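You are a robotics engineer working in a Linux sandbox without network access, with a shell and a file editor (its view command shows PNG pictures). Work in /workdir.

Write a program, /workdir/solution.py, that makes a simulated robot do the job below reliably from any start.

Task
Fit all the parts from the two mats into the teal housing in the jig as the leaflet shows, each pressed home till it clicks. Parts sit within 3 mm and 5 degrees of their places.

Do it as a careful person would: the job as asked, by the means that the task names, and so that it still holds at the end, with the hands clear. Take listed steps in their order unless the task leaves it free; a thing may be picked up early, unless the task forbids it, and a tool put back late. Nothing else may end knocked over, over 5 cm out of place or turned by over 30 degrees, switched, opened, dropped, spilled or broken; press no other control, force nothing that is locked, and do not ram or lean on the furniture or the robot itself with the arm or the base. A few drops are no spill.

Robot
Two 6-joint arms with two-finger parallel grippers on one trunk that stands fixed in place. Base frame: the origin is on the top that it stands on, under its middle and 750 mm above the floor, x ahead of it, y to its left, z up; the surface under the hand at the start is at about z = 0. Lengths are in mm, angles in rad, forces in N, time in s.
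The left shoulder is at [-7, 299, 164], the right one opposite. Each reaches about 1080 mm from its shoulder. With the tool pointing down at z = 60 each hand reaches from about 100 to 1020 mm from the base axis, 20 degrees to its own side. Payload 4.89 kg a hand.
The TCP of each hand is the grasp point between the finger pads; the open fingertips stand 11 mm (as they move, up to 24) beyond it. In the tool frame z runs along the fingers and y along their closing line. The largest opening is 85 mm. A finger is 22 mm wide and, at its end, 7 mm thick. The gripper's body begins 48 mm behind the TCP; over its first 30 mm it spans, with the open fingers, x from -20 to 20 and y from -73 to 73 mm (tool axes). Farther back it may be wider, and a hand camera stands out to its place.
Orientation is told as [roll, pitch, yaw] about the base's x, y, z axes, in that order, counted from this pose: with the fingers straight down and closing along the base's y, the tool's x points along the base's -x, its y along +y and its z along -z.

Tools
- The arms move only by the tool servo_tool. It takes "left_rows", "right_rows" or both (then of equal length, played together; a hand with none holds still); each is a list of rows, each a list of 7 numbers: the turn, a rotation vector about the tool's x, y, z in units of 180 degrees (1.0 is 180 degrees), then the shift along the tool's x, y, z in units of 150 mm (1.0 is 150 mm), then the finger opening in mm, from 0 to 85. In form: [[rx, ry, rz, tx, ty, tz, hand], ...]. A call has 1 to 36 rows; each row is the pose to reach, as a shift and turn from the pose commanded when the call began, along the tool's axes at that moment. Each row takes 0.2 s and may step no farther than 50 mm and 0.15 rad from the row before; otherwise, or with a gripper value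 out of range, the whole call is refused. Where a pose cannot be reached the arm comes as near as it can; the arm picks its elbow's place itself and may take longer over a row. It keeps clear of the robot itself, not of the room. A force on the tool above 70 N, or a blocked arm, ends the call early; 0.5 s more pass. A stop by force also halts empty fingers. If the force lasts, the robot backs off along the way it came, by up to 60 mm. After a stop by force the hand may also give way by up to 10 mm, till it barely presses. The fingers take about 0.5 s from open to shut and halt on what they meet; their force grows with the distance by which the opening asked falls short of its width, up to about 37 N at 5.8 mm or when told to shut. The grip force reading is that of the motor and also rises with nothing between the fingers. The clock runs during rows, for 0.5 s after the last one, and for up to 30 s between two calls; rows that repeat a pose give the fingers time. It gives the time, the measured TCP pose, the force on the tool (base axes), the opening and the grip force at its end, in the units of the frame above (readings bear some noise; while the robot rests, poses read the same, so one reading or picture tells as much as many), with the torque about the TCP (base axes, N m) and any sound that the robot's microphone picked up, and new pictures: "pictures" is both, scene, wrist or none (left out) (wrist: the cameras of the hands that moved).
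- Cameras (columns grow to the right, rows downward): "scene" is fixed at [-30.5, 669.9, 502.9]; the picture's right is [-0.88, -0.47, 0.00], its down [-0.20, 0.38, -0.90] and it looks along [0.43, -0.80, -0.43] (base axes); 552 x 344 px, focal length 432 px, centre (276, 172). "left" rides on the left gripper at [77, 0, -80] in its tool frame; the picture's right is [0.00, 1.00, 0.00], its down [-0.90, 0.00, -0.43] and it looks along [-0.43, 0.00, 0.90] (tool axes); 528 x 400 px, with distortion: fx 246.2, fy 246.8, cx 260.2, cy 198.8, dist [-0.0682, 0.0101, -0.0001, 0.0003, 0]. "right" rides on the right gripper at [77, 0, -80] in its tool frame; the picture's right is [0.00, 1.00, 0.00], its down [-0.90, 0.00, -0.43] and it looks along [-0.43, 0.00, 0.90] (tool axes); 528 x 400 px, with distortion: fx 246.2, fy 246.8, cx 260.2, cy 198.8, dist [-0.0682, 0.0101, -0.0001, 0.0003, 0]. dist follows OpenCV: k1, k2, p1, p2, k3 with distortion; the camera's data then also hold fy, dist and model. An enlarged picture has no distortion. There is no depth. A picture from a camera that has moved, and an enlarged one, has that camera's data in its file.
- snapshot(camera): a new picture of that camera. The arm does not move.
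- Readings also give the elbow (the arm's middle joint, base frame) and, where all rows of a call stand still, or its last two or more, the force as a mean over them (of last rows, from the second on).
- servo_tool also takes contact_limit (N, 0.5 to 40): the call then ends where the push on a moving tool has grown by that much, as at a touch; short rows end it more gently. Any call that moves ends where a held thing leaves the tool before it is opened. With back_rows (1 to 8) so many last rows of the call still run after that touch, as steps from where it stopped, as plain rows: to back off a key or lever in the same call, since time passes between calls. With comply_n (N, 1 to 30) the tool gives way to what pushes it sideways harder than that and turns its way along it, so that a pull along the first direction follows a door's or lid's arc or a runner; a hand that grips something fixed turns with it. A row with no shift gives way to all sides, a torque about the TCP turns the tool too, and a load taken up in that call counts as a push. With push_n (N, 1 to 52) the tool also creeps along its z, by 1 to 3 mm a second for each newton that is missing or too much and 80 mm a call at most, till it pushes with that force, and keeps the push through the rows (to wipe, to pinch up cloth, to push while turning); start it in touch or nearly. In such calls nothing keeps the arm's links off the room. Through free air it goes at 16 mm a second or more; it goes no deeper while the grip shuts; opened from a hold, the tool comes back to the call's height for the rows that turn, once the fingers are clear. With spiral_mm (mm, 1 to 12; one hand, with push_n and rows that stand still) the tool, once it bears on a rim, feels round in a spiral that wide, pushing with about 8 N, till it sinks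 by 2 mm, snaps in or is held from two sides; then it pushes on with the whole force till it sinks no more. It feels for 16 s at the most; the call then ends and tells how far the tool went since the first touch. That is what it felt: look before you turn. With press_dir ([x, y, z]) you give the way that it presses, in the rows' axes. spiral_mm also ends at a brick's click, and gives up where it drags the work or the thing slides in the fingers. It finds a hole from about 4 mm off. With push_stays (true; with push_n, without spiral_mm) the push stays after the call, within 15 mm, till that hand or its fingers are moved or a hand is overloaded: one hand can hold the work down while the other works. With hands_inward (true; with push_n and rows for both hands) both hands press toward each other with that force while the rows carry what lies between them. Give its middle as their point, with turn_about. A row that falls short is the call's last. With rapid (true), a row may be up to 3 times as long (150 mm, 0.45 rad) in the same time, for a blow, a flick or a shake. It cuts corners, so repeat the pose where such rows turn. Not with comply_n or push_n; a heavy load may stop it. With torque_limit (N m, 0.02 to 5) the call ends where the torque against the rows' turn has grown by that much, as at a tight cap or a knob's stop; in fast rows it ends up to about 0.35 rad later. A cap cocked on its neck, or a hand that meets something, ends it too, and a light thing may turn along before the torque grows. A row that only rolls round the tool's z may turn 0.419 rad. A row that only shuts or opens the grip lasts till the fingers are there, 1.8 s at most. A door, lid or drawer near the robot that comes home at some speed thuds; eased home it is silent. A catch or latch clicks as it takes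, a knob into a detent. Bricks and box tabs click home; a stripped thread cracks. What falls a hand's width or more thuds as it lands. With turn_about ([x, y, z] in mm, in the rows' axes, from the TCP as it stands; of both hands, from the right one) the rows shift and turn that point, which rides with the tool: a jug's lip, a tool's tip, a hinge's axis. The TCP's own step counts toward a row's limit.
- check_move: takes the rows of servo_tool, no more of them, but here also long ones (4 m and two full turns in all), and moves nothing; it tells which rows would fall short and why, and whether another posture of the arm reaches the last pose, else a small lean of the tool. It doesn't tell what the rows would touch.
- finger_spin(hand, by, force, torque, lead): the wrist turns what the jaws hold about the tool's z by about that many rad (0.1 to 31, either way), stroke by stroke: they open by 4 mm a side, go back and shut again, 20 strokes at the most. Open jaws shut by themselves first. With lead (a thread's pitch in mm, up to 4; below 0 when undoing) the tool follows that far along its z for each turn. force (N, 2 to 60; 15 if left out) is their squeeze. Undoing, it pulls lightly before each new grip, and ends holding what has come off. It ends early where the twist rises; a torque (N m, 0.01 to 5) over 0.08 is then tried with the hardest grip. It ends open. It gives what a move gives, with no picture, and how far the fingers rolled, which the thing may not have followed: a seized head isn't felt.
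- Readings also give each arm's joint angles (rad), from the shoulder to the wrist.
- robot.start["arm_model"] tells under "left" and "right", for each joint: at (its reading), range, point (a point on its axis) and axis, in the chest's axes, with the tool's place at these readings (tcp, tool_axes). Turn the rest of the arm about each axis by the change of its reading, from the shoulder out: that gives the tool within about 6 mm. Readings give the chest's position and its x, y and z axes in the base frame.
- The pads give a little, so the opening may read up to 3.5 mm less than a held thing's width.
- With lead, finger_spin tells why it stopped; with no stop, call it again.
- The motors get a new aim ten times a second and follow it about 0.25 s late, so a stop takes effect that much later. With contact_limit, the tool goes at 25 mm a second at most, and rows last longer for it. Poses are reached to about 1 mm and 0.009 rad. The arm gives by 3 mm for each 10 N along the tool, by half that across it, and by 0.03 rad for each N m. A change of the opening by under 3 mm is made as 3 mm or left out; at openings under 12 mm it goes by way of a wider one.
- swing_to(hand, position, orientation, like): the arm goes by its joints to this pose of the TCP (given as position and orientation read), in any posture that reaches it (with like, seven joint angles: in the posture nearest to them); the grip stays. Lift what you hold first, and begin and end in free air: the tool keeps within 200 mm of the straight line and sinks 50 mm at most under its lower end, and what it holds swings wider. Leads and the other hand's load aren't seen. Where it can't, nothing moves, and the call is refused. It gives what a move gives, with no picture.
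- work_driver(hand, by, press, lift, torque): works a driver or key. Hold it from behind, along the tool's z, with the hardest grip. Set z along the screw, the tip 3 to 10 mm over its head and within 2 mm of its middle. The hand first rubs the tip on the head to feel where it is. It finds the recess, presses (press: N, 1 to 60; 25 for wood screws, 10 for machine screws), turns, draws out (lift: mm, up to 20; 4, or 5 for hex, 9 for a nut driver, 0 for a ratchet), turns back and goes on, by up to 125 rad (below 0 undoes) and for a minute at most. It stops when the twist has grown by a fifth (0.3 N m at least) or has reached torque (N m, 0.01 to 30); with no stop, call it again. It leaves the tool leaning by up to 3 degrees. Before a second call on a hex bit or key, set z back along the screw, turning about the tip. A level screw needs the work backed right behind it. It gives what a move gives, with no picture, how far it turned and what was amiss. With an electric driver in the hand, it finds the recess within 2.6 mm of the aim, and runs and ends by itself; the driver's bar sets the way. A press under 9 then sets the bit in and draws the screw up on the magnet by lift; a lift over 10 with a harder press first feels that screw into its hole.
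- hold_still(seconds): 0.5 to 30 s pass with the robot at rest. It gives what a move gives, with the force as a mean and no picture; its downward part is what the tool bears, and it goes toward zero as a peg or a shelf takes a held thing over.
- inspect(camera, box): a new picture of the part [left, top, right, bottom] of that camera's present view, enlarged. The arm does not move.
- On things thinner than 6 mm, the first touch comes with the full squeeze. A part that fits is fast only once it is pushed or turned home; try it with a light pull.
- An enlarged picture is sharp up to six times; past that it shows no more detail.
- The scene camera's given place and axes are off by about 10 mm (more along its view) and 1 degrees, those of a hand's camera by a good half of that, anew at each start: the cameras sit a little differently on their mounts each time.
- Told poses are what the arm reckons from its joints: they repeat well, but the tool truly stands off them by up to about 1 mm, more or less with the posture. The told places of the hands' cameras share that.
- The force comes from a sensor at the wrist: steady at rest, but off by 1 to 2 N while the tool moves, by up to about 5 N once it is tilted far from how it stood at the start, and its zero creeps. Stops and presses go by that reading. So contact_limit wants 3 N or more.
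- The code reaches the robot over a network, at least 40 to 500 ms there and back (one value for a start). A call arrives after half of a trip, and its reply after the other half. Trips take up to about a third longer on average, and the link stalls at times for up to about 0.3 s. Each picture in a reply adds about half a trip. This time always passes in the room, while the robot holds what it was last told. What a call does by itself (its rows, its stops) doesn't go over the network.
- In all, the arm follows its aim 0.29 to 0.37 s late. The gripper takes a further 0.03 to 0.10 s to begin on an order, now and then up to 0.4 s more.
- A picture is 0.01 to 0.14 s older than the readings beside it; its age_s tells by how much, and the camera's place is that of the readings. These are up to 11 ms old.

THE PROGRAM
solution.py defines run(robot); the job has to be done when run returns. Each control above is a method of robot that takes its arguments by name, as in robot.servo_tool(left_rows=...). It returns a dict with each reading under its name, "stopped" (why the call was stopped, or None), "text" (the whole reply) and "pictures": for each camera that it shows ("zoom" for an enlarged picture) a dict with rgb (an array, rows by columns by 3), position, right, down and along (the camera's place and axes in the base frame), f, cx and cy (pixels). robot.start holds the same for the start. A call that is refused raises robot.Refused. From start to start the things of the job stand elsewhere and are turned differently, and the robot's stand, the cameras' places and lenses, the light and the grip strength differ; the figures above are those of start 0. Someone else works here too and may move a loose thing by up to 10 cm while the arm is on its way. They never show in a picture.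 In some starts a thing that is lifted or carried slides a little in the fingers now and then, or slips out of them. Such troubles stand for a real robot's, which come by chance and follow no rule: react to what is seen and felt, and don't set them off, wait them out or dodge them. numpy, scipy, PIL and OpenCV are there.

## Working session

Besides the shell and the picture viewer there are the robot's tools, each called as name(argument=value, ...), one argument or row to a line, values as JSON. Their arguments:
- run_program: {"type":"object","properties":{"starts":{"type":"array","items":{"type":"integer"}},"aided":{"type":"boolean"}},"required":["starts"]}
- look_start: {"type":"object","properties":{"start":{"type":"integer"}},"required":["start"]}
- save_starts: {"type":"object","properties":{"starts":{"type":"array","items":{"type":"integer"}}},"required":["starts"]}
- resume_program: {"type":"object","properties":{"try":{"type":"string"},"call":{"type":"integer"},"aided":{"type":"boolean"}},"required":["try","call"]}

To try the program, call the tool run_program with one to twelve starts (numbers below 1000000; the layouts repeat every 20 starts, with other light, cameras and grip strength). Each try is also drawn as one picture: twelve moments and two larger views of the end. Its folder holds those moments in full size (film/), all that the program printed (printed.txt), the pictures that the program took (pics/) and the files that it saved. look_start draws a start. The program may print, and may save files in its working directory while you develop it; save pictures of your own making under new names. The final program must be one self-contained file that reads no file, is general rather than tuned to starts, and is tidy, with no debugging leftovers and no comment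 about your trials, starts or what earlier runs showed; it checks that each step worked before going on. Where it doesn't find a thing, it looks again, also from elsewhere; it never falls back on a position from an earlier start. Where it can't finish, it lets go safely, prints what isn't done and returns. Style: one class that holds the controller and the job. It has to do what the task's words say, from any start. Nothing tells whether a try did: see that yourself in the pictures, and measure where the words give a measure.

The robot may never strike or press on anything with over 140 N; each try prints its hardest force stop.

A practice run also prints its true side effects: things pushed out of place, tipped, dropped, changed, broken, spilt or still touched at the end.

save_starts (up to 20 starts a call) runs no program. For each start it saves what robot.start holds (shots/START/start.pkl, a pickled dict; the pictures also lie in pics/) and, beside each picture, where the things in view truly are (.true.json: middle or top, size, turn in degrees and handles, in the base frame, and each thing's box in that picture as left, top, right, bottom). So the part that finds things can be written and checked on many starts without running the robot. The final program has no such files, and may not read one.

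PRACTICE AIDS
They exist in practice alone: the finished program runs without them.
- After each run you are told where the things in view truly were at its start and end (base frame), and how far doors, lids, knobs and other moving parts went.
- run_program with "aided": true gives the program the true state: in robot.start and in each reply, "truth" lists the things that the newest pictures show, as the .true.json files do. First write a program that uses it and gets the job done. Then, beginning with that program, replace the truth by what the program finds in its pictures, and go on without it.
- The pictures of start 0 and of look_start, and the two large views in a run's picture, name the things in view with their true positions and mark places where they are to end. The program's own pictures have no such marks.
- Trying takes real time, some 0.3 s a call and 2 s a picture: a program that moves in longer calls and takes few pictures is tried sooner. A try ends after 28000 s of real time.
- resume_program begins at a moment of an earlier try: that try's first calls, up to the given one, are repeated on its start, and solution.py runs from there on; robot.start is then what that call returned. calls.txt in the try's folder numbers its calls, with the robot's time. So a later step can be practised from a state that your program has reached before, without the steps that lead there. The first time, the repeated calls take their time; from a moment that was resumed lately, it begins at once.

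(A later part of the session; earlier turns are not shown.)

```bash
cd /workdir; ls; ls dev src; wc -l src/* solution.py; diff solution.py dev/final_048.py && echo same
```

```text
__pycache__
dev
pics
runs
shots
solution.py
src
start0
dev:
a.png
b.png
blk.py
brief.sh
build.sh
cal0.pkl
cal1.py
col1.pkl
col1.py
col2.py
drops.py
e1.py
e10.py
e2.py
e3.py
e4.py
e5.py
e6.py
e7.py
e8.py
e9.py
ed.py
ev.py
face1.py
face2.py
face3.py
fails.py
fin.py
final_048.py
fit1.npy
fit1.py
fit2.npy
fit2.py
fscan.py
geo.py
hous2.py
hous_v.png
hp.py
jig.py
lay.py
lay2.py
leaf0.png
leaf1.png
leaf2.png
lib.py
m_left0.png
m_left1.png
m_scene0.png
m_scene1.png
model0.py
mont.py
multi.py
parts0.py
parts1.pkl
parts1.py
parts2.py
parts_t.png
rim.py
show.py
sil.py
snap.py
spots.py
src_021
src_031
src_035
src_037
src_039
src_048
sum.sh
v.py
zb.py
zb2.py
zb3.py
zb4.py

src:
00_head.py
20_vision.py
30_motion.py
40_job.py
80_debug.py
90_tail.py
   165 src/00_head.py
   312 src/20_vision.py
   311 src/30_motion.py
   565 src/40_job.py
    66 src/80_debug.py
     5 src/90_tail.py
  1319 solution.py
  2743 total
same
```

```bash
cd /workdir; cat src/00_head.py src/20_vision.py
```

```text
"""Fits the phone parts from the two mats into the housing in the jig, in the leaflet's order.

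Lengths are in mm. Every thing has its own frame: the housing's lies in the middle of its floor
with x toward the camera end, a part's in the middle of its top face with the axes it has when
fitted. Things are located by fitting their drawn edges to enlarged hand-camera pictures.
"""
from contextlib import suppress
from functools import cache
from itertools import product
from types import SimpleNamespace as Record

import cv2
import numpy as np
from scipy.spatial.transform import Rotation

COLOURS = {
    'silver': (200, 200, 195), 'black': (40, 40, 40), 'grey': (140, 140, 142),
    'slate': (100, 102, 104), 'white': (235, 235, 225), 'gold': (225, 180, 80),
    'brass': (170, 135, 55), 'copper': (190, 110, 55), 'red': (175, 45, 40),
    'blue': (55, 85, 155), 'green': (50, 135, 80), 'cream': (190, 185, 140),
    'teal': (60, 160, 150),
}

# name, size, corner radius, colour, place of its underside in the housing, marks on its top.
# A mark is x, y, length, width, corner radius, colour (None: any) and height; a disc has a
# corner radius of half its length.
PARTS = [
    ('charging board', (28, 39, 3.4), 1.2, 'blue', (-63, -14.5, 0), [
        (5.5, 11.5, 7, 7, 0, 'black', 0.15), (9.5, -13, 5, 9, 0, 'black', 0.1),
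        (-8, -12, 3.95, 3.95, 2, 'gold', 0.1), (-10, 4.3, 8, 8.8, 1.2, 'silver', 1.8)]),
    ('mainboard', (26, 46, 3.5), 1.2, 'green', (46, -11, 0), [
        (0, 12, 16.7, 17.7, 0, 'white', 0.1), (0, 12, 15.5, 16.5, 0, 'green', 0),
        (0, -4.5, 20.6, 12.6, 0, 'gold', 0.1), (0, -4.5, 19.4, 11.4, 0, 'green', 0),
        (0, -4.5, 8, 8, 0, 'black', 0.15), (0, 12, 4, 12, 0, 'black', 0.1),
        (-8, -16.5, 5, 9, 0, 'black', 0.1)]),
    ('wide-angle camera', (14, 14, 6.3), 1.2, 'gold', (46, 24, 0), [
        (1.3, 0, 9.55, 9.55, 4.8, 'black', 0.1), (1.3, 0, 5.92, 5.92, 3, None, 0.15),
        (-5.5, 0, 2.2, 10, 0, 'black', 0.1)]),
    ('main camera', (18, 18, 7.2), 1.2, 'silver', (67, 24, 0), [
        (1.3, 0, 13.54, 13.54, 6.8, 'black', 0.1), (1.3, 0, 8.36, 8.36, 4.2, None, 0.15),
        (-7.5, 0, 2.2, 14, 0, 'black', 0.1)]),
    ('earpiece', (10, 18, 5), 1.2, 'black', (72, 1, 0), [
        (1.4, 0, 4.8, 14, 1.6, 'grey', 0.1), (-3.2, 3, 2.4, 3.2, 0.4, 'gold', 0.1),
        (-3.2, -3, 2.4, 3.2, 0.4, 'gold', 0.1)]),
    ('selfie camera', (11, 11, 5), 1.2, 'grey', (71.5, -16.5, 0), [
        (1.3, 0, 6.57, 6.57, 3.3, 'black', 0.1), (1.3, 0, 4.06, 4.06, 2.1, None, 0.15),
        (-4, 0, 2.2, 7, 0, 'black', 0.1)]),
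    ('headphone socket', (15, 8, 5), 1.2, 'silver', (69.5, -29, 0), [
        (4.1, 0, 6, 5.2, 0.7, 'black', 0.1), (-5.4, 0, 2.6, 6.4, 0, 'black', 0.1)]),
    ('buzzer', (10, 16, 4.6), 1.2, 'silver', (-53, 25, 0), [
        (0, 2.25, 7.2, 8.5, 0.8, 'grey', 0.1), (0, -5.25, 7.2, 3.5, 0.6, 'red', 0.1)]),
    ('loudspeaker', (16, 21, 5), 1.2, 'black', (-69, 22.5, 0), [
        (2.6, 0, 8.4, 17, 1.8, 'grey', 0.1), (-6.2, 3, 2.4, 3.2, 0.4, 'gold', 0.1),
        (-6.2, -3, 2.4, 3.2, 0.4, 'gold', 0.1)]),
    ('aerial', (33, 12.5, 3), 1.2, 'cream', (-27.5, -27.75, 0), [
        (12, 0, 4.75, 4.75, 2.4, 'brass', 0.1),
        *((x, 0, 1.4, 9, 0, 'copper', 0.1) for x in (5.7, -0.3, -6.3, -12.3)),
        *((x, 1.5, 1.4, 6, 0, 'copper', 0.1) for x in (2.7, -3.3, -9.3))]),
    ('side key', (34, 12.5, 3), 1.2, 'copper', (11, -27.75, 0), [
        (0, 4.2, 30, 2.4, 0, 'black', 0.1),
        *((x, -1.5, 5.9, 5.9, 3, 'silver', 0.2) for x in (11, 2, -11))]),
    ('shield can', (20, 12, 2.8), 1.2, 'copper', (46, -15.5, 3.5), [
        (6.25, 0, 4.5, 9, 0.5, 'black', 0.1)]),
    ('card reader', (16, 17, 3), 1.2, 'silver', (46, 1, 3.5), [
        (0, 0, 10, 12, 0, 'grey', 0.05), (0, 2.5, 5, 4, 0.6, 'gold', 0.1)]),
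    ('battery', (73, 52, 5.6), 1.2, 'slate', (-7.5, 8, 0), [
        (31.5, 0, 8, 50, 0.5, 'gold', 0.1), (2, 0, 45, 41, 5, 'white', 0.1),
        (2, 0, 43.7, 39.7, 5, 'slate', 0)]),
    ('charging coil', (44, 40, 1.5), 4.5, 'black', (-5.5, 8, 5.6), [
        (-3, 0, 34.7, 34.7, 17.4, 'copper', 0.1), (-3, 0, 16, 16, 8, 'black', 0),
        (19, -0.1, 3.5, 11.3, 0, 'gold', 0.1)]),
    ('link board', (98.6, 9, 1.2), 1, 'copper', (-7.75, -27.5, 3.5), [
        (45.5, 0, 7.6, 9, 0.8, 'silver', 1.5), (-45.5, 0, 7.6, 9, 0.8, 'blue', 1.5)]),
    ('short cover', (19.3, 42, 1.2), 2, 'silver', (69.7, -10, 5.5), [
        (-6.7, 15, 2.45, 2.45, 1.25, None, 0), (-7.1, -6, 2.45, 2.45, 1.25, None, 0),
        (1, -9.4, 6.7, 14.7, 1.5, 'black', 0.3)]),
    ('long cover', (20.7, 62, 1.2), 2, 'silver', (-69.2, 0, 5.5), [
        (6.2, 8.55, 2.45, 2.45, 1.25, None, 0), (-4.8, 8.55, 2.45, 2.45, 1.25, None, 0),
        (1, -13.9, 7.2, 21.8, 2, 'grey', 0.3)]),
]

HOUSING = (164, 78, 8)
HOUSING_FLOOR = 11.5
POCKET_PLAY = 0.6
RIB_TOP = 1.4
JIG_PLATE = (0, 0, 192, 114, 4)
HOUSING_INSIDE = (0, 0, 160.8, 74.8, 8)
# What stands in the empty housing and around it, as x, y, length, width, corner radius and top,
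# each drawn over the ones before it.
RELIEF = [
    (*JIG_PLATE, -1.3), (0, 0, 182, 92, 0, 3.2), (0, 0, 164, 78, 9.5, 8), (*HOUSING_INSIDE, 0),
    (79.4, -10, 2, 42, 0, 5.5), (-79.4, 0, 2, 62, 0, 5.5),
    *((x, y, 3.2, 3.2, 1.6, 7.6) for x, y in ((63, 5), (62.6, -16), (-63, 8.6), (-74, 8.6))),
]
RELIEF_SCALE, RELIEF_SPAN = 4, 130
JIG_MARKS = [(86, 0, 8.5, 92, 0, 'red', 0), (-86, 0, 8.5, 92, 0, 'red', 0),
             (0, 0, 157, 70, 6, 'silver', 0)]
# The heights on which a loose part can lie: its stand, the mat, the table.
SUPPORTS = (11, 3, 0)
# How a part that has fallen may lean, as turns about its own axes.
LEANS = [angle * axis for angle in (0.45, -0.45, 0.9, -0.9) for axis in np.eye(3)[:2]]

HANDS = ('left', 'right')
DOWN = np.diag([-1.0, 1.0, -1.0, 1.0])
TIP_REACH = ((0, 12, 20, 30, 40, 55, 70, 85), (23.6, 24.1, 23.9, 23.4, 22.3, 19.7, 16.0, 10.6))
WRIST_OFFSET = 135
REACH = (260, 880)
HAND_OUTLINE = [(x, side * y, z) for side in (1, -1) for x, y, z in (
    (20, 73, -48), (-20, 73, -48), (100, 25, -70), (-55, 0, -100), (50, 50, -240), (-50, 50, -240))]
# The leaflet leans back from a line at least this far behind the housing's middle.
LEAFLET_GAP = 200
TRAVEL = 56
# How far short of the end of its reach the arm should stay: by choice, and at the least.
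SPARES = (10, 2)
GRIP_DEPTH = 3.8
PITCHES = (0, 0.15, -0.15, 0.3, -0.3, 0.45, -0.45, 0.6, -0.6)
# An overturned part is taken with the hand pitched as low as the camera allows, and put down so.
TIPPED = 1.15
REST_HEIGHT = 1.2
PRESS_FORCE = 27
PRESS_SHIFTS = (0, 0.8, -0.6)
PIXEL_NOISE = 0.3
HAZE = 20


class Assembler:
    """Controls both arms and carries out the leaflet's steps."""

    def __init__(self, robot):
        self.robot = robot
        self.reading = robot.start
        self.aims = {hand: self.tool(hand) for hand in HANDS}
        self.openings = {hand: min(85.0, self.reading[hand + '_opening']) for hand in HANDS}
        self.lenses = {hand: robot.start['pictures'][hand] for hand in HANDS}
        self.mounts = {hand: np.linalg.inv(self.tool(hand)) @ self.camera_pose(self.lenses[hand])
                       for hand in HANDS}
        self.offsets = {hand: np.zeros(7) for hand in HANDS}
        self.jig = None
        self.housings = {}
        self.fitted = []
        self.parked = set()
        self.scans = []
        self.proofs = []
        self.held = None
        self.clicked = False
        self.tipping_yaw = 0.0
        self.parts = [self.describe(*entry) for entry in PARTS]
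        self.relief = np.full((2 * RELIEF_SCALE * RELIEF_SPAN,) * 2, -HOUSING_FLOOR, np.float32)
        for *shape, top in RELIEF:
            self.stamp(self.relief, shape, top)

    def describe(self, name, size, corner, colour, place, marks):
        """A part as it lies top up, with its bare faces: the same part on its back or side."""
        part = Record(name=name, size=np.array(size, float), colour=COLOURS[colour], place=place,
                      marks=marks, home=self.pose((*place[:2], place[2] + size[2])),
                      edges=self.part_edges(size, corner, colour, marks), up='top',
                      stand=None, leads=[], last_seen=None, failures=[], misses=[])
        length, width, height = size
        height += max([mark[6] for mark in marks if mark[3] == width], default=0)
        sizes = {(length, width, height), (length, height, width), (width, height, length)}
        part.faces = [Record(**dict(vars(part), size=np.array(size, float), marks=[],
                                    edges=self.part_edges(size, 1.0, colour, []),
                                    up='side' if size[2] > height else 'back'))
                      for size in sorted(sizes) if size[2] < 10 * size[1]]
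        return part

    # ---------------------------------------------------------------- geometry

    @staticmethod
    def pose(position=(0, 0, 0), turn=(0, 0, 0)):
        """A 4 x 4 pose from a position and a rotation vector."""
        pose = np.eye(4)
        pose[:3, :3] = cv2.Rodrigues(np.array(turn, float))[0]
        pose[:3, 3] = position
        return pose

    @staticmethod
    def carry(pose, points):
        return np.asarray(points, float) @ pose[:3, :3].T + pose[:3, 3]

    @staticmethod
    def turn_of(pose):
        return Rotation.from_matrix(pose[:3, :3]).as_rotvec()

    @staticmethod
    def heading(pose):
        return np.arctan2(pose[1, 0], pose[0, 0])

    @staticmethod
    def lean(pose):
        return np.arccos(round(abs(pose[2, 2]), 9))

    def raised(self, pose, height):
        return self.pose((0, 0, height)) @ pose

    def level(self, pose):
        return self.pose(pose[:3, 3], (0, 0, self.heading(pose)))

    @staticmethod
    def corners(size, margin=0.0):
        return np.array([[a * (size[0] / 2 + margin), b * (size[1] / 2 + margin), 0]
                         for a in (-1, 1) for b in (-1, 1)])

    # ------------------------------------------------------------- edge models

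    @staticmethod
    def rim(shape, step, levels=(0, 0), weight=1.0):
        """Edge samples of a rounded rectangle (x, y, length, width, corner radius).

        A row holds x, y, the edge's height when its side is hidden and when it faces the
        camera, the outward normal, the colour step going outward (zero: any) and a weight.
        """
        centre, size, corner = np.array(shape[:2]), np.array(shape[2:4]), shape[4]
        if 2 * corner >= size.max():
            angles = np.linspace(0, 2 * np.pi, int(np.clip(6 * corner, 9, 29)), endpoint=False)
            normals = np.c_[np.cos(angles), np.sin(angles)]
            points = size[0] / 2 * normals
        else:
            points, normals = [], []
            for normal in np.array([[1, 0], [0, 1], [-1, 0], [0, -1]]):
                along = np.abs(normal[::-1])
                span = size @ along / 2 - corner - 0.35
                for place in np.linspace(-span, span, int(np.clip(3 * span ** 0.5, 1, 12))):
                    points.append(normal * size / 2 + along * place * (span > 0.5))
                    normals.append(normal)
        step = np.array(step, float) / max(np.linalg.norm(step), 1)
        return np.array([[*(centre + point), *levels, *normal, *step, weight]
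                         for point, normal in zip(points, normals)])

    def mark_edges(self, colour, marks):
        """Edge samples of flat marks, each drawn over the ones before it."""
        edges = [np.empty((0, 10))]
        for index, (*shape, name, height) in enumerate(marks):
            below = colour
            for x, y, length, width, _, other, _ in marks[:index]:
                if (2 * abs(shape[0] - x) + shape[2] < length + 0.1
                        and 2 * abs(shape[1] - y) + shape[3] < width + 0.1):
                    below = other
            step = np.subtract(COLOURS[below], COLOURS[name]) if name else (0, 0, 0)
            edges.append(self.rim(shape, step, (height, height if sum(step) < 0 else 0)))
        return np.vstack(edges)

    def part_edges(self, size, corner, colour, marks):
        """Edge samples of a part's outline and of the marks inside it."""
        bevel = 0.25 * (size[2] > 2)
        sides = self.rim((0, 0, *size[:2], corner), (0, 0, 0), (-bevel, bevel - size[2]),
                         0.5 if bevel else 1.0)
        for x, y, length, width, _, _, height in marks:
            under = np.all(2 * np.abs(sides[:, :2] - (x, y)) < (length + 0.1, width + 0.1), axis=1)
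            sides[under, 2] += height
        inner = self.mark_edges(colour, marks)
        inner = inner[np.all(2 * np.abs(inner[:, :2]) < np.subtract(size[:2], 0.1), axis=1)]
        return np.vstack([sides, inner])

    def housing_edges(self):
        """The rims of the wall and of the pockets that are still empty."""
        top = (HOUSING[2] - 0.1,) * 2
        edges = [self.rim(HOUSING_INSIDE, COLOURS['teal'], top)]
        for part in self.parts:
            if part.place[2] == 0 and part.name not in self.fitted:
                pocket = self.rim((*part.place[:2], *(part.size[:2] + POCKET_PLAY), 1.2),
                                  COLOURS['white'], (RIB_TOP, 0))
                pocket[:, 4:6] *= -1
                edges.append(pocket)
        return np.vstack(edges)

    # ------------------------------------------------------------------ vision

    def eye(self, view, offset=None):
        """The true camera pose and focal length of a view."""
        offset = self.offsets[view.hand] if offset is None else offset
        return view.camera @ self.pose(offset[:3], offset[3:6]), view.focal * (1 + offset[6])

    def project(self, view, points, offset=None):
        camera, focal = self.eye(view, offset)
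        seen = (points - camera[:3, 3]) @ camera[:3, :3]
        return seen[..., :2] / np.maximum(seen[..., 2:], 1) * focal + view.centre

    def visible_rim(self, edges, view, pose):
        """The model points that form the edges in this view, and the camera in the model."""
        camera = self.carry(np.linalg.inv(pose), self.eye(view)[0][:3, 3])
        facing = ((camera[:2] - edges[:, :2]) * edges[:, 4:6]).sum(1) > 0
        return np.c_[edges[:, :2], np.where(facing, edges[:, 3], edges[:, 2])], camera

    def flatten(self, view, plane, half, scale):
        """The view redrawn on a plane, rows along its y, with the mask of what it covers."""
        ticks = np.arange(-half, half + 1) / scale
        x, y = np.meshgrid(ticks, ticks)
        spots = self.project(view, self.carry(plane, np.dstack([x, y, 0 * x]))).astype(np.float32)
        shrink = view.focal / np.linalg.norm(view.camera[:3, 3] - plane[:3, 3]) / scale
        image = cv2.GaussianBlur(view.image, (0, 0), max(0.3, 0.45 * shrink))
        covered = np.all((spots > 0) & (spots < np.array(image.shape[1::-1]) - 1), axis=2)
        return cv2.remap(image, spots, None, cv2.INTER_LINEAR, None, cv2.BORDER_REPLICATE), covered

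    def search(self, edges, view, start, extent, sweep, count=1, finest=4.0):
        """The best (score, pose) pairs for a model shifted level and turned about the vertical."""
        plane = self.level(start)
        radius = np.linalg.norm(edges[:, :2], axis=1).max()
        scale = min(max(45 / radius, 1.0), finest)
        reach, border = int(extent * scale), int(1.15 * radius * scale) + 8
        image, covered = self.flatten(view, plane, reach + border, scale)
        gx, gy = (cv2.Sobel(image, -1, *axis, scale=0.125) for axis in ((1, 0), (0, 1)))
        gain = covered / (np.sqrt((gx ** 2 + gy ** 2).sum(2)) + 4)
        gx, gy = (g * gain[..., None].astype(np.float32) for g in (gx, gy))

        @cache
        def response(sector, *step):
            slope = gx * np.float32(np.cos(sector * np.pi / 8)) \
                + gy * np.float32(np.sin(sector * np.pi / 8))
            fit = slope @ np.float32(step) if any(step) else np.sqrt((slope ** 2).sum(2))
            fit = cv2.blur(cv2.dilate(fit * np.abs(fit), np.ones((3, 3))), (3, 3))
            return (100 * fit).astype(np.int16)

        edges = edges[::1 + len(edges) // 140]
        side, found = 2 * reach + 1, []
        steps = int(np.ceil(sweep * radius * scale / 2.5))
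        for turn in np.linspace(-sweep, sweep, 2 * steps + 1):
            spin = self.pose(turn=(0, 0, turn)) @ np.linalg.inv(plane) @ start
            points, camera = (self.carry(spin, spots)
                              for spots in self.visible_rim(edges, view, plane @ spin))
            points += (points - camera) * points[:, 2:] / (camera[2] - points[:, 2:])
            cells = np.rint(points[:, :2] * scale).astype(int) + border
            normals = edges[:, 4:6] @ np.linalg.inv(spin[:2, :2])
            sectors = np.rint(np.arctan2(normals[:, 1], normals[:, 0]) * 8 / np.pi) % 16
            score = np.zeros((side, side), np.int16)
            for (u, v), sector, edge in zip(cells.clip(0, 2 * border), sectors, edges):
                score += response(sector, *edge[6:9].round(1))[v:v + side, u:u + side]
            for _ in range(count):
                _, best, _, cell = cv2.minMaxLoc(score)
                shift = self.pose((*((np.array(cell) - reach) / scale), 0))
                found.append((best / 100 / len(edges), plane @ shift @ spin))
                cv2.circle(score, cell, int(6 * scale), -1e3, -1)
        return self.distinct(found, count)

    @staticmethod
    def distinct(found, count):
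        """The best of some (score, pose) pairs, one for each place."""
        peaks = []
        for score, pose in sorted(found, key=lambda item: -item[0]):
            if len(peaks) < count and all(np.linalg.norm(pose[:2, 3] - other[:2, 3]) > 5
                                          for _, other in peaks):
                peaks.append((score, pose))
        return peaks

    def match(self, edges, view, pose, reach):
        """Find each edge sample in the picture, within reach pixels of where the pose puts it."""
        points, _ = self.visible_rim(edges, view, pose)
        normals = np.c_[edges[:, 4:6], 0 * edges[:, 0]]
        spots, outside, beside = (self.project(view, self.carry(pose, points + 0.1 * step))
                                  for step in (0, normals, np.cross(normals, (0, 0, 1))))
        along = (beside - spots) / np.linalg.norm(beside - spots, axis=1, keepdims=True)
        across = along[:, ::-1] * (1, -1)
        across *= np.sign(((outside - spots) * across).sum(1, keepdims=True))
        ticks = np.arange(-2 * reach - 2, 2 * reach + 3) / 2
        line = spots[:, None] + ticks[:, None] * across[:, None]
        profile = sum(cv2.remap(view.image, (line + k * along[:, None]).astype(np.float32), None,
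                                cv2.INTER_CUBIC) for k in (-1.5, 0, 1.5)) / 3
        slope = profile[:, 2:] - profile[:, :-2]
        strength = np.where(edges[:, 6:9].any(1)[:, None], (slope * edges[:, None, 6:9]).sum(2),
                            np.linalg.norm(slope, axis=2))
        before, here, after = strength[:, :-2], strength[:, 1:-1], strength[:, 2:]
        merit = here * (here >= before) * (here > after) / (1 + (ticks[2:-2] / reach) ** 2 * 3)
        pick = np.arange(len(edges)), merit.argmax(1)
        bend = np.minimum(before[pick] - 2 * here[pick] + after[pick], -1e-6)
        shift = ticks[2:-2][pick[1]] + 0.25 * (before[pick] - after[pick]) / bend
        shown = np.all((spots > 4) & (spots < np.array(view.image.shape[1::-1]) - 5), axis=1)
        good = shown & (merit[pick] > 0) & (here[pick] > 4)
        close = np.abs(shift) < 0.8 + 0.6 * np.linalg.norm(outside - spots, axis=1)
        return Record(view=view, points=points[good], across=across[good],
                      spots=(spots + shift[:, None] * across)[good],
                      share=(good & close).sum() / max(shown.sum(), 0.6 * len(edges)),
                      good=good, close=close,  #DBG
                      weights=(edges[:, 9] * np.minimum(1, here[pick] / 20))[good] / PIXEL_NOISE)

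    def misfit(self, match, pose, offset=None, size=1.0):
        spots = self.project(match.view, self.carry(pose, match.points * size), offset)
        return ((spots - match.spots) * match.across).sum(1) * match.weights

    @staticmethod
    def solve(residuals, state, tolerances=(10, 3, 1)):
        """Robust Gauss-Newton steps on residuals given in standard deviations."""
        for tolerance in tolerances:
            base = residuals(state)
            slopes = np.array([residuals(state + step) - base
                               for step in 1e-4 * np.eye(len(state))]).T / 1e-4
            change = np.zeros(len(state))
            for _ in range(5):
                trust = (1 + ((base + slopes @ change) / tolerance) ** 2) ** -0.5
                change = np.linalg.lstsq(slopes * trust[:, None], -base * trust, rcond=None)[0]
            state = state + change
        return state

    def refine(self, edges, view, pose, spread, expected=None):
        """Fit a pose to the edges in a view; gives it and the share of edges that agree.

        The spread tells how far, in the model's own axes, it may differ from the expected pose.
        """
        expected = pose if expected is None else expected
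        radius = np.linalg.norm(edges[:, :2], axis=1).mean()
        spread = np.r_[spread, 0.0005 + 0.015 / radius]
        change = np.linalg.inv(expected) @ pose
        state = np.r_[change[:3, 3], self.turn_of(change), 0] / spread

        def unpack(state):
            change = state * spread
            return expected @ self.pose(change[:3], change[3:6]), None, 1 + change[6]

        for reach in (5, 3, 2):
            match = self.match(edges, view, pose, reach)
            state = self.solve(lambda now: np.r_[self.misfit(match, *unpack(now)), now], state)
            pose = unpack(state)[0]
        return pose, self.match(edges, view, pose, 2).share

    def locate(self, edges, view, starts, extent, sweep, spread, tries=1):
        """Search a view from several starts and refine the best finds; gives a pose and share."""
        peaks = sorted((self.search(edges, view, start, extent, sweep)[0] for start in starts),
                       key=lambda peak: -peak[0])
        fits = [self.refine(edges, view, self.refine(edges, view, pose, spread)[0], spread)
                for _, pose in peaks[:tries]]
        return max(fits, key=lambda fit: fit[1])

    def coloured(self, part, view, pose):
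        """Whether a part at this pose would show about the right colours."""
        grid = np.array(list(product(np.linspace(-0.4, 0.4, 9), repeat=2))) * part.size[:2]
        drawn = np.tile(part.colour, (len(grid), 1))
        for x, y, length, width, corner, colour, _ in part.marks:
            beyond = np.maximum(np.abs(grid - (x, y)) - (length / 2, width / 2) + corner, 0)
            drawn[np.hypot(*beyond.T) <= corner] = COLOURS[colour or 'black']
        spots = self.project(view, self.carry(pose, np.c_[grid, 0 * grid[:, 0]]))
        seen = cv2.remap(view.image, spots[None].astype(np.float32), None, cv2.INTER_LINEAR)[0]
        drawn, seen = drawn + HAZE, seen + HAZE
        gain = (seen * drawn).sum(1) / (drawn ** 2).sum(1)
        alike = gain * np.linalg.norm(drawn, axis=1) > 0.98 * np.linalg.norm(seen, axis=1)
        return np.mean(alike & (gain > 0.45) & (gain < 1.8)) > (0.45 if part.marks else 0.6)

    @staticmethod
    def camera_pose(picture):
        pose = np.eye(4)
        axes = np.array([picture['right'], picture['down'], picture['along']]).T
        pose[:3, :3] = Rotation.from_matrix(axes).as_matrix()
        pose[:3, 3] = picture['position']
        return pose

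    def photo(self, hand, points):
        """An enlarged picture that takes in these points as far as the camera sees them."""
        lens = self.lenses[hand]
        planned = Record(hand=hand, camera=self.tool(hand) @ self.mounts[hand], focal=1, centre=0)
        rays = self.project(planned, points).clip(-1.2, 1.2)
        rays *= 1 + lens['dist'][0] * (rays ** 2).sum(1, keepdims=True)
        size = np.array(lens['rgb'].shape[1::-1])
        spots = (rays * lens['f'] + (lens['cx'], lens['cy'])).clip(0, size)
        half = size * max(1 / 12, (np.ptp(spots, axis=0) / size).max() / 2)
        middle = ((spots.min(0) + spots.max(0)) / 2).clip(half, size - half)
        box = [int(round(value)) for value in (*(middle - half), *(middle + half))]
        picture = self.robot.inspect(camera=hand, box=box)['pictures']['zoom']
        camera = self.camera_pose(picture)
        self.dbg_pictures += 1  #DBG
        return Record(hand=hand, camera=camera, tool=camera @ np.linalg.inv(self.mounts[hand]),
                      rgb=picture['rgb'], number=self.dbg_pictures,  #DBG
                      focal=picture['f'], centre=np.array([picture['cx'], picture['cy']]) - 0.5,
                      image=cv2.GaussianBlur(picture['rgb'].astype(np.float32), (0, 0), 0.7))

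    @staticmethod
    def stitch(views):
        """One view from several enlarged ones that were taken from the same place."""
        focal = views[0].focal
        rays = np.array([(corner - view.centre) / view.focal for view in views
                         for corner in (0, np.array(view.image.shape[1::-1]))])
        centre, size = -rays.min(0) * focal, (np.ptp(rays, axis=0) * focal).astype(int)
        image = np.full((*size[::-1], 3), 128, np.float32)
        for view in views:
            zoom = focal / view.focal
            cv2.warpAffine(view.image, np.c_[zoom * np.eye(2), centre - zoom * view.centre],
                           size, image, borderMode=cv2.BORDER_TRANSPARENT)
        return Record(hand=views[0].hand, camera=views[0].camera, focal=focal, centre=centre,
                      image=image)
```

```bash
cd /workdir; cat src/30_motion.py
```

```text
    # ------------------------------------------------------------------ motion

    def tool(self, hand):
        turn = Rotation.from_euler('xyz', self.reading[hand + '_orientation']).as_rotvec()
        return self.pose(self.reading[hand + '_position'], turn) @ DOWN

    def upright(self, position, yaw, pitch=0.0):
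        return self.pose(position, (0, 0, yaw)) @ self.pose(turn=(0, pitch, 0)) @ DOWN

    def at_height(self, pose, height):
        return self.raised(pose, height - pose[2, 3])

    def base(self, hand):
        return np.array(self.robot.start['arm_model'][hand]['point'][0][:2])

    def wrist(self, hand, pose):
        """The bearing of the arm for a tool pose, and the hand's twist against that bearing."""
        x, y = pose[:2, 3] - self.base(hand)
        offset = np.arcsin(min(1.0, WRIST_OFFSET / np.hypot(x, y)))
        bearing = np.arctan2(y, x) + (offset if hand == 'left' else -offset)
        return bearing, (self.heading(pose @ DOWN) - bearing + np.pi) % (2 * np.pi) - np.pi

    def path(self, hand, goals, stride, swing):
        """Poses through the goals, arcing round the arm's base and turning as the wrist can."""
        poses, base = [self.aims[hand]], complex(*self.base(hand))
        for goal in goals:
            start = poses[-1]
            yaw = sum(self.wrist(hand, goal)) - sum(self.wrist(hand, start))
            tilt = self.turn_of(goal @ np.linalg.inv(start @ self.pose(turn=(0, 0, -yaw))))
            first, last = (complex(*pose[:2, 3]) - base for pose in (start, goal))
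            arc, rise = np.log(last) - np.log(first), goal[2, 3] - start[2, 3]
            length = np.hypot(abs(arc) * max(abs(first), abs(last)), rise)
            count = int(np.ceil(max(length / stride, (abs(yaw) + np.linalg.norm(tilt)) / swing, 1)))
            for share in np.arange(1, count + 1) / count:
                pose = self.pose(turn=tilt * share) @ start @ self.pose(turn=(0, 0, -yaw * share))
                spot = base + first * np.exp(arc * share)
                pose[:3, 3] = spot.real, spot.imag, start[2, 3] + rise * share
                poses.append(pose)
        return poses[1:]

    def rows(self, hand, poses, opening):
        steps = [np.linalg.inv(self.aims[hand]) @ pose for pose in poses]
        return {hand + '_rows': [[*(self.turn_of(step) / np.pi).tolist(),
                                  *(step[:3, 3] / 150).tolist(), float(opening)] for step in steps]}

    def hard_way(self, hand, pose):
        """The level direction in which the arm soon runs out of reach; zero in mid-reach."""
        outward = np.append(pose[:2, 3] - self.base(hand), 0)
        radius = np.linalg.norm(outward)
        return outward / radius * np.sign(radius - np.clip(radius, REACH[0] + 80, REACH[1] - 80))

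    def move(self, hand, *goals, opening=None, stride=45, swing=0.14, pause=0, **limits):
        """Servo through the goals; tells whether the hand got there without being stopped."""
        if opening is not None:
            self.openings[hand] = float(np.clip(opening, 0, 85))
        poses = self.path(hand, goals or [self.aims[hand]], stride, swing)
        poses += poses[-1:] * pause
        for first in range(0, len(poses), 36):
            piece = poses[first:first + 36]
            self.reading = self.robot.servo_tool(**self.rows(hand, piece, self.openings[hand]),
                                                 **limits)
            self.dbg_move(hand, piece)  #DBG
            self.clicked |= 'snap' in self.reading.get('heard', '')
            miss = np.linalg.inv(piece[-1]) @ self.tool(hand)
            shift, turn = miss[:3, 3], self.turn_of(miss)
            off = max(np.linalg.norm(shift) / 1.3, np.linalg.norm(turn) / 0.012)
            share = 1 if off > 1 or self.reading['stopped'] else 0.2
            self.aims[hand] = piece[-1] @ self.pose(share * shift, share * turn)
            off > 10 and not self.reading['stopped'] and self.dbg('    ! off c%d' % self.robot.calls, miss, self.tool(hand)[:3, 3])  #DBG
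            if self.reading['stopped'] or off > 4:
                return False
        return True

    def lift(self, hand, height, **options):
        return self.move(hand, self.raised(self.aims[hand], height), **options)

    def route(self, hand, goals, detour):
        """Waypoints that lead through the goals at travelling height, swerving off the bases."""
        waypoints = []
        for leg in zip([self.aims[hand], *goals], goals):
            start, end = (self.at_height(pose, max(TRAVEL, pose[2, 3])) for pose in leg)
            swerve = [self.pose((detour, 0, detour / 2)) @ pose for pose in (start, end) if detour]
            waypoints += [pose for pose in (start, *swerve, end)
                          if all(np.abs(pose - other).max() > 2 for other in leg)] + [leg[1]]
        return waypoints

    def plan(self, hand, *goals, spare):
        """A route that the arm can follow with room to spare and clear of the leaflet, or None."""
        harder = [self.pose(spare * (self.hard_way(hand, goal) - (0, 0, 1.2))) @ goal
                  for goal in goals]
        for detour in (0, 120):
            route = self.route(hand, goals, detour)
            outline = np.vstack([self.carry(pose, [*HAND_OUTLINE, (0, 50, 20), (0, -50, 20)])
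                                 for pose in route])
            if self.jig is not None and max(outline @ (1, 0, -0.4)) > self.jig[0, 3] + LEAFLET_GAP:
                continue
            poses = self.path(hand, self.route(hand, harder, detour), 400, 1.2)
            with suppress(self.robot.Refused):
                reply = self.robot.check_move(**self.rows(hand, poses, self.openings[hand]))
                if 'fall short' not in reply['text']:
                    return route
        return None

    def travel(self, hand, goals, **options):
        """Go to the first of these goals that can be reached; tells whether the hand got there."""
        routes = (self.plan(hand, goal, spare=spare) for spare in SPARES for goal in goals)
        for route in filter(None, routes):
            if self.move(hand, *route, pause=1, **options):
                return True
            if self.reading['stopped']:
                break
        return False

    def approach(self, hand, goal, pivot, **options):
        """Travel to a goal, leaning the tool about a pivot if the arm can't get there otherwise."""
        axis = np.cross(self.hard_way(hand, goal), (0, 0, 1))
        goals = [self.pose(pivot + (0, 0, 70 * lean), lean * axis) @ self.pose(-pivot) @ goal
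                 for lean in (0, 0.15, 0.3, 0.45)]
        return self.travel(hand, goals, **options)

    def tucked(self, hand, swing):
        """A high pose close to the arm's own axis, swung outward from straight ahead."""
        side = 1 if hand == 'left' else -1
        turn = self.pose((*self.base(hand), 0), (0, 0, side * swing))
        return turn @ self.upright((140, -side * WRIST_OFFSET, 680), 0)

    def park(self, hand):
        """Swing an arm round to the back, which also takes its shoulder out of the way."""
        if hand not in self.parked:
            self.lift(hand, max(0, 180 - self.aims[hand][2, 3]))
            self.move(hand, self.tucked(hand, 0), self.tucked(hand, 2.85), swing=0.135)
            self.parked.add(hand)

    def use(self, hand):
        """Make this the working hand and put the other one out of its way."""
        self.park(HANDS[hand == 'left'])
        if hand in self.parked:
            self.move(hand, self.tucked(hand, 0), swing=0.135)
            self.parked.remove(hand)

    def settle(self, hand, goal, tolerance):
        """Come down on a goal again and again until the fingertips stand right on it.

        The joints stop anywhere within their resolution, so each new approach is a new chance.
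        """
        tips = (0, 0, self.tip(self.openings[hand]))
        x, y = goal[:2, 3] - self.base(hand)
        across = np.array([-y, x, 0]) / np.hypot(x, y)
        for attempt in range(16):
            error = self.carry(self.tool(hand), tips) - self.carry(goal, tips)
            slack = 1 + attempt / 12
            if np.linalg.norm(error[:2]) < tolerance * slack and abs(error[2]) < 0.35 * slack:
                break
            aim = self.pose(-0.3 * error) @ self.aims[hand]
            hops = [self.raised(aim, 3 + attempt % 3)]
            if abs(error @ across) > 0.7 * tolerance:
                above = self.raised(aim, 9)
                hops = [above, self.pose((2 + attempt % 3) * across) @ above, above, above]
            if not self.move(hand, *hops, aim, stride=5):
                return False
        self.dbg('   settle', attempt, error)  #DBG
        return True

    def force(self, hand):
        return self.reading[hand + '_contact_force'][2]

    def viewpoint(self, hand, point, height, yaw, pitch=0.0, slant=0.08, **options):
        """Move the camera to about straight above a point; tells whether that could be done."""
        goals = []
        for turned in yaw + np.pi / 4 * np.array([0, 1, -1, 2, -2, 3, -3, 4]):
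            camera = self.upright((0, 0, 0), turned, pitch) @ self.mounts[hand]
            sight = height * np.array([slant * np.cos(turned), slant * np.sin(turned), -1])
            goals.append(self.upright(point - sight - camera[:3, 3], turned, pitch))
        return self.travel(hand, goals, **options)

    # --------------------------------------------------------------- clearance

    @staticmethod
    def tip(opening):
        return float(np.interp(opening, *TIP_REACH))

    def finger_points(self, *openings):
        """Points on the lower end of both fingers, in the tool's frame."""
        pad = [(x, y, 0) for x in np.linspace(-11, 11, 15) for y in np.linspace(0, 7, 6)]
        flanks = [(x, y, -z) for x in (-11, 11) for y in (0, 3.5, 7) for z in range(2, 25, 2)]
        back = [(x, y, -6.5) for x in np.linspace(-8, 8, 9) for y in (9, 11, 13)]
        return np.vstack([(np.array(pad + flanks + back) + (0, opening / 2, self.tip(opening)))
                          * (1, side, 1) for opening in openings for side in (1, -1)])

    @staticmethod
    def stamp(relief, shape, top):
        x, y, length, width, corner = shape
        ticks = np.arange(len(relief)) / RELIEF_SCALE - RELIEF_SPAN
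        dx = np.maximum(np.abs(ticks - x) - length / 2 + corner, 0)
        dy = np.maximum(np.abs(ticks - y) - width / 2 + corner, 0)
        relief[np.hypot(dx[:, None], dy) <= corner] = top

    def stamp_part(self, relief, part):
        x, y, top = part.home[:3, 3]
        self.stamp(relief, (x, y, *part.size[:2], 0), top)
        for dx, dy, length, width, _, _, height in part.marks:
            if height > 1:
                self.stamp(relief, (x + dx, y + dy, length, width, 0), top + height)

    @staticmethod
    def padded(relief, margin):
        cells = 2 * int(margin * RELIEF_SCALE) + 1
        return cv2.dilate(relief, cv2.getStructuringElement(cv2.MORPH_ELLIPSE, (cells, cells)))

    @staticmethod
    def clearance(relief, points):
        """How far the lowest of these points, in the housing's frame, is above the relief."""
        cells = np.rint((points[:, :2] + RELIEF_SPAN) * RELIEF_SCALE).astype(int)
        return (points[:, 2] - relief[tuple(cells.clip(0, len(relief) - 1).T)]).min()

    def drop_height(self, part, grasp, width, relief):
        """How far above its home a held part must stay for the fingers to open freely."""
        fingers = self.finger_points(width - 1, width + 6)
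        free = self.clearance(relief, self.carry(part.home @ grasp, fingers))
        return max(0.7 - free, REST_HEIGHT + 0.7)

    def headroom(self, part, points):
        """How far the lowest of these points is above the stands and the other parts on them."""
        gaps = [np.inf]
        for other in self.parts:
            if other.stand is not None:
                bare = other.name in (part.name, *self.fitted)
                size = np.maximum(0.7 * other.size, other.size - 15) if bare else other.size
                local = self.carry(np.linalg.inv(other.stand), points)
                over = np.all(2 * np.abs(local[:, :2]) < size[:2] + 2, axis=1)
                gaps.append(local[over, 2].min(initial=np.inf) + bare * other.size[2])
        return min(gaps)

    def bite(self, part, grasp, width):
        """How far down the part's sides the pads reach."""
        edge = self.carry(grasp, [(x / 4, 0, self.tip(width)) for x in range(-44, 45)])
        for x, _, length, breadth, _, _, height in part.marks:
            if breadth == part.size[1]:
                edge[2 * np.abs(edge[:, 0] - x) < length - 2, 2] -= height
        beside = np.all(2 * np.abs(edge[:, :2]) < part.size[:2] - 2, axis=1)
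        enough = beside.sum() / 4 > min(4, part.size[1] - 2.5)
        return -edge[beside, 2].min() if enough else -5

    def crowding(self, part, hand, pose, grip, relief):
        """The cost of a grip on a part that lies astray, among whatever is in the fingers' way."""
        tool = pose @ grip.grasp
        if self.lean(tool) > 0.9 or self.carry(tool, HAND_OUTLINE)[:, 2].min() < 22:
            return np.inf
        fingers = self.carry(tool, self.finger_points(grip.width + 1, grip.width + 8))
        underside = self.carry(pose, self.corners(part.size) - (0, 0, part.size[2]))
        free = min(0, fingers[:, 2].min() - min(SUPPORTS[1], *underside[:, 2]),
                   self.headroom(part, fingers),
                   self.clearance(relief, self.carry(np.linalg.inv(self.housings[hand]), fingers)))
        bite = self.bite(part, grip.grasp, grip.width) + free / pose[2, 2]
        return 20 * max(0, (2.5 if grip.pitch else 3.3) - bite) + 4 * self.lean(tool)

    def grips(self, part, hand, pose):
        """Ways to hold a part that lies thus, and to let it go at home or to tip it over.

        Each has a cost and a grasp, which is the tool's pose in the part's frame.
        """
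        relief, grips = self.padded(self.relief, 1.0), []
        astray = not self.on_stand(part, pose)
        depth = max(GRIP_DEPTH, 0.7 * part.size[2] * (part.up != 'top'))
        for quarter, pitch in product(range(4), PITCHES):
            width, length = part.size[1 - quarter % 2], part.size[quarter % 2]
            endwise = part.up == 'side' and quarter % 2 == 0 and length < 78
            if width > 78 or endwise or part.up != 'top' and pitch > 0:
                continue
            span = max(5, int(length / 4)) if astray else 0 if pitch else 3
            for offset in 2 * np.arange(-span, span + 1):
                grasp = (self.upright((0, 0, -depth), quarter * np.pi / 2, pitch)
                         @ self.pose((6 * np.sign(pitch) - offset, 0, -self.tip(width))))
                grip = Record(hand=hand, grasp=grasp, width=width, pitch=pitch, size=part.size,
                              cost=0.15 * abs(offset) + 0.02 * width + 0.03 * max(0, length - 22))
                if part.up == 'top':
                    grip.cost += self.drop_height(part, grasp, width, relief) + 20 * abs(pitch)
                else:
                    grip.cost += 40 * (pitch - min(PITCHES))
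                if astray:
                    grip.cost += self.crowding(part, hand, pose, grip, relief) + 0.25 * abs(offset)
                grips.append(grip)
        return [grip for grip in grips if grip.cost < 250]

    def pokes(self, part, lying, openings=(0,), ahead=0):
        """Ways to put the fingertips on a part and on nothing else, where it lies and at home.

        Each is a cost, the tool's pose in the part's frame and the opening.
        """
        others, own = self.padded(self.relief, 1.0) + 0.4, np.zeros_like(self.relief)
        self.stamp_part(own, part)
        others[own > 0] = 0
        own = self.padded(own, 1.0)
        shifts = sorted((shift for shift in product(range(-4, 5), repeat=2)
                         if ahead or np.all(np.abs(shift) <= part.size[:2] / 5)),
                        key=np.linalg.norm)
        options = []
        for opening, quarter, pitch in product(openings, range(4), PITCHES):
            if opening and (pitch or opening > part.size[1 - quarter % 2] - 10):
                continue
            fingers = self.finger_points(opening)
            turned = self.upright((ahead, 0, 0), quarter * np.pi / 2, pitch)
            turned = turned @ self.pose((11 * np.sign(pitch), 0, -self.tip(opening)))
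            for shift in shifts:
                poke = self.pose((*shift, 0)) @ turned
                if all(self.clearance(relief, self.carry(pose @ poke, fingers)) > -0.05 for
                       relief, pose in ((others, part.home), (own, part.home), (others, lying))):
                    cost = 10 * abs(pitch) + 0.6 * np.linalg.norm(shift) - 0.1 * opening
                    options.append((cost, poke, opening))
                    break
        return options
```

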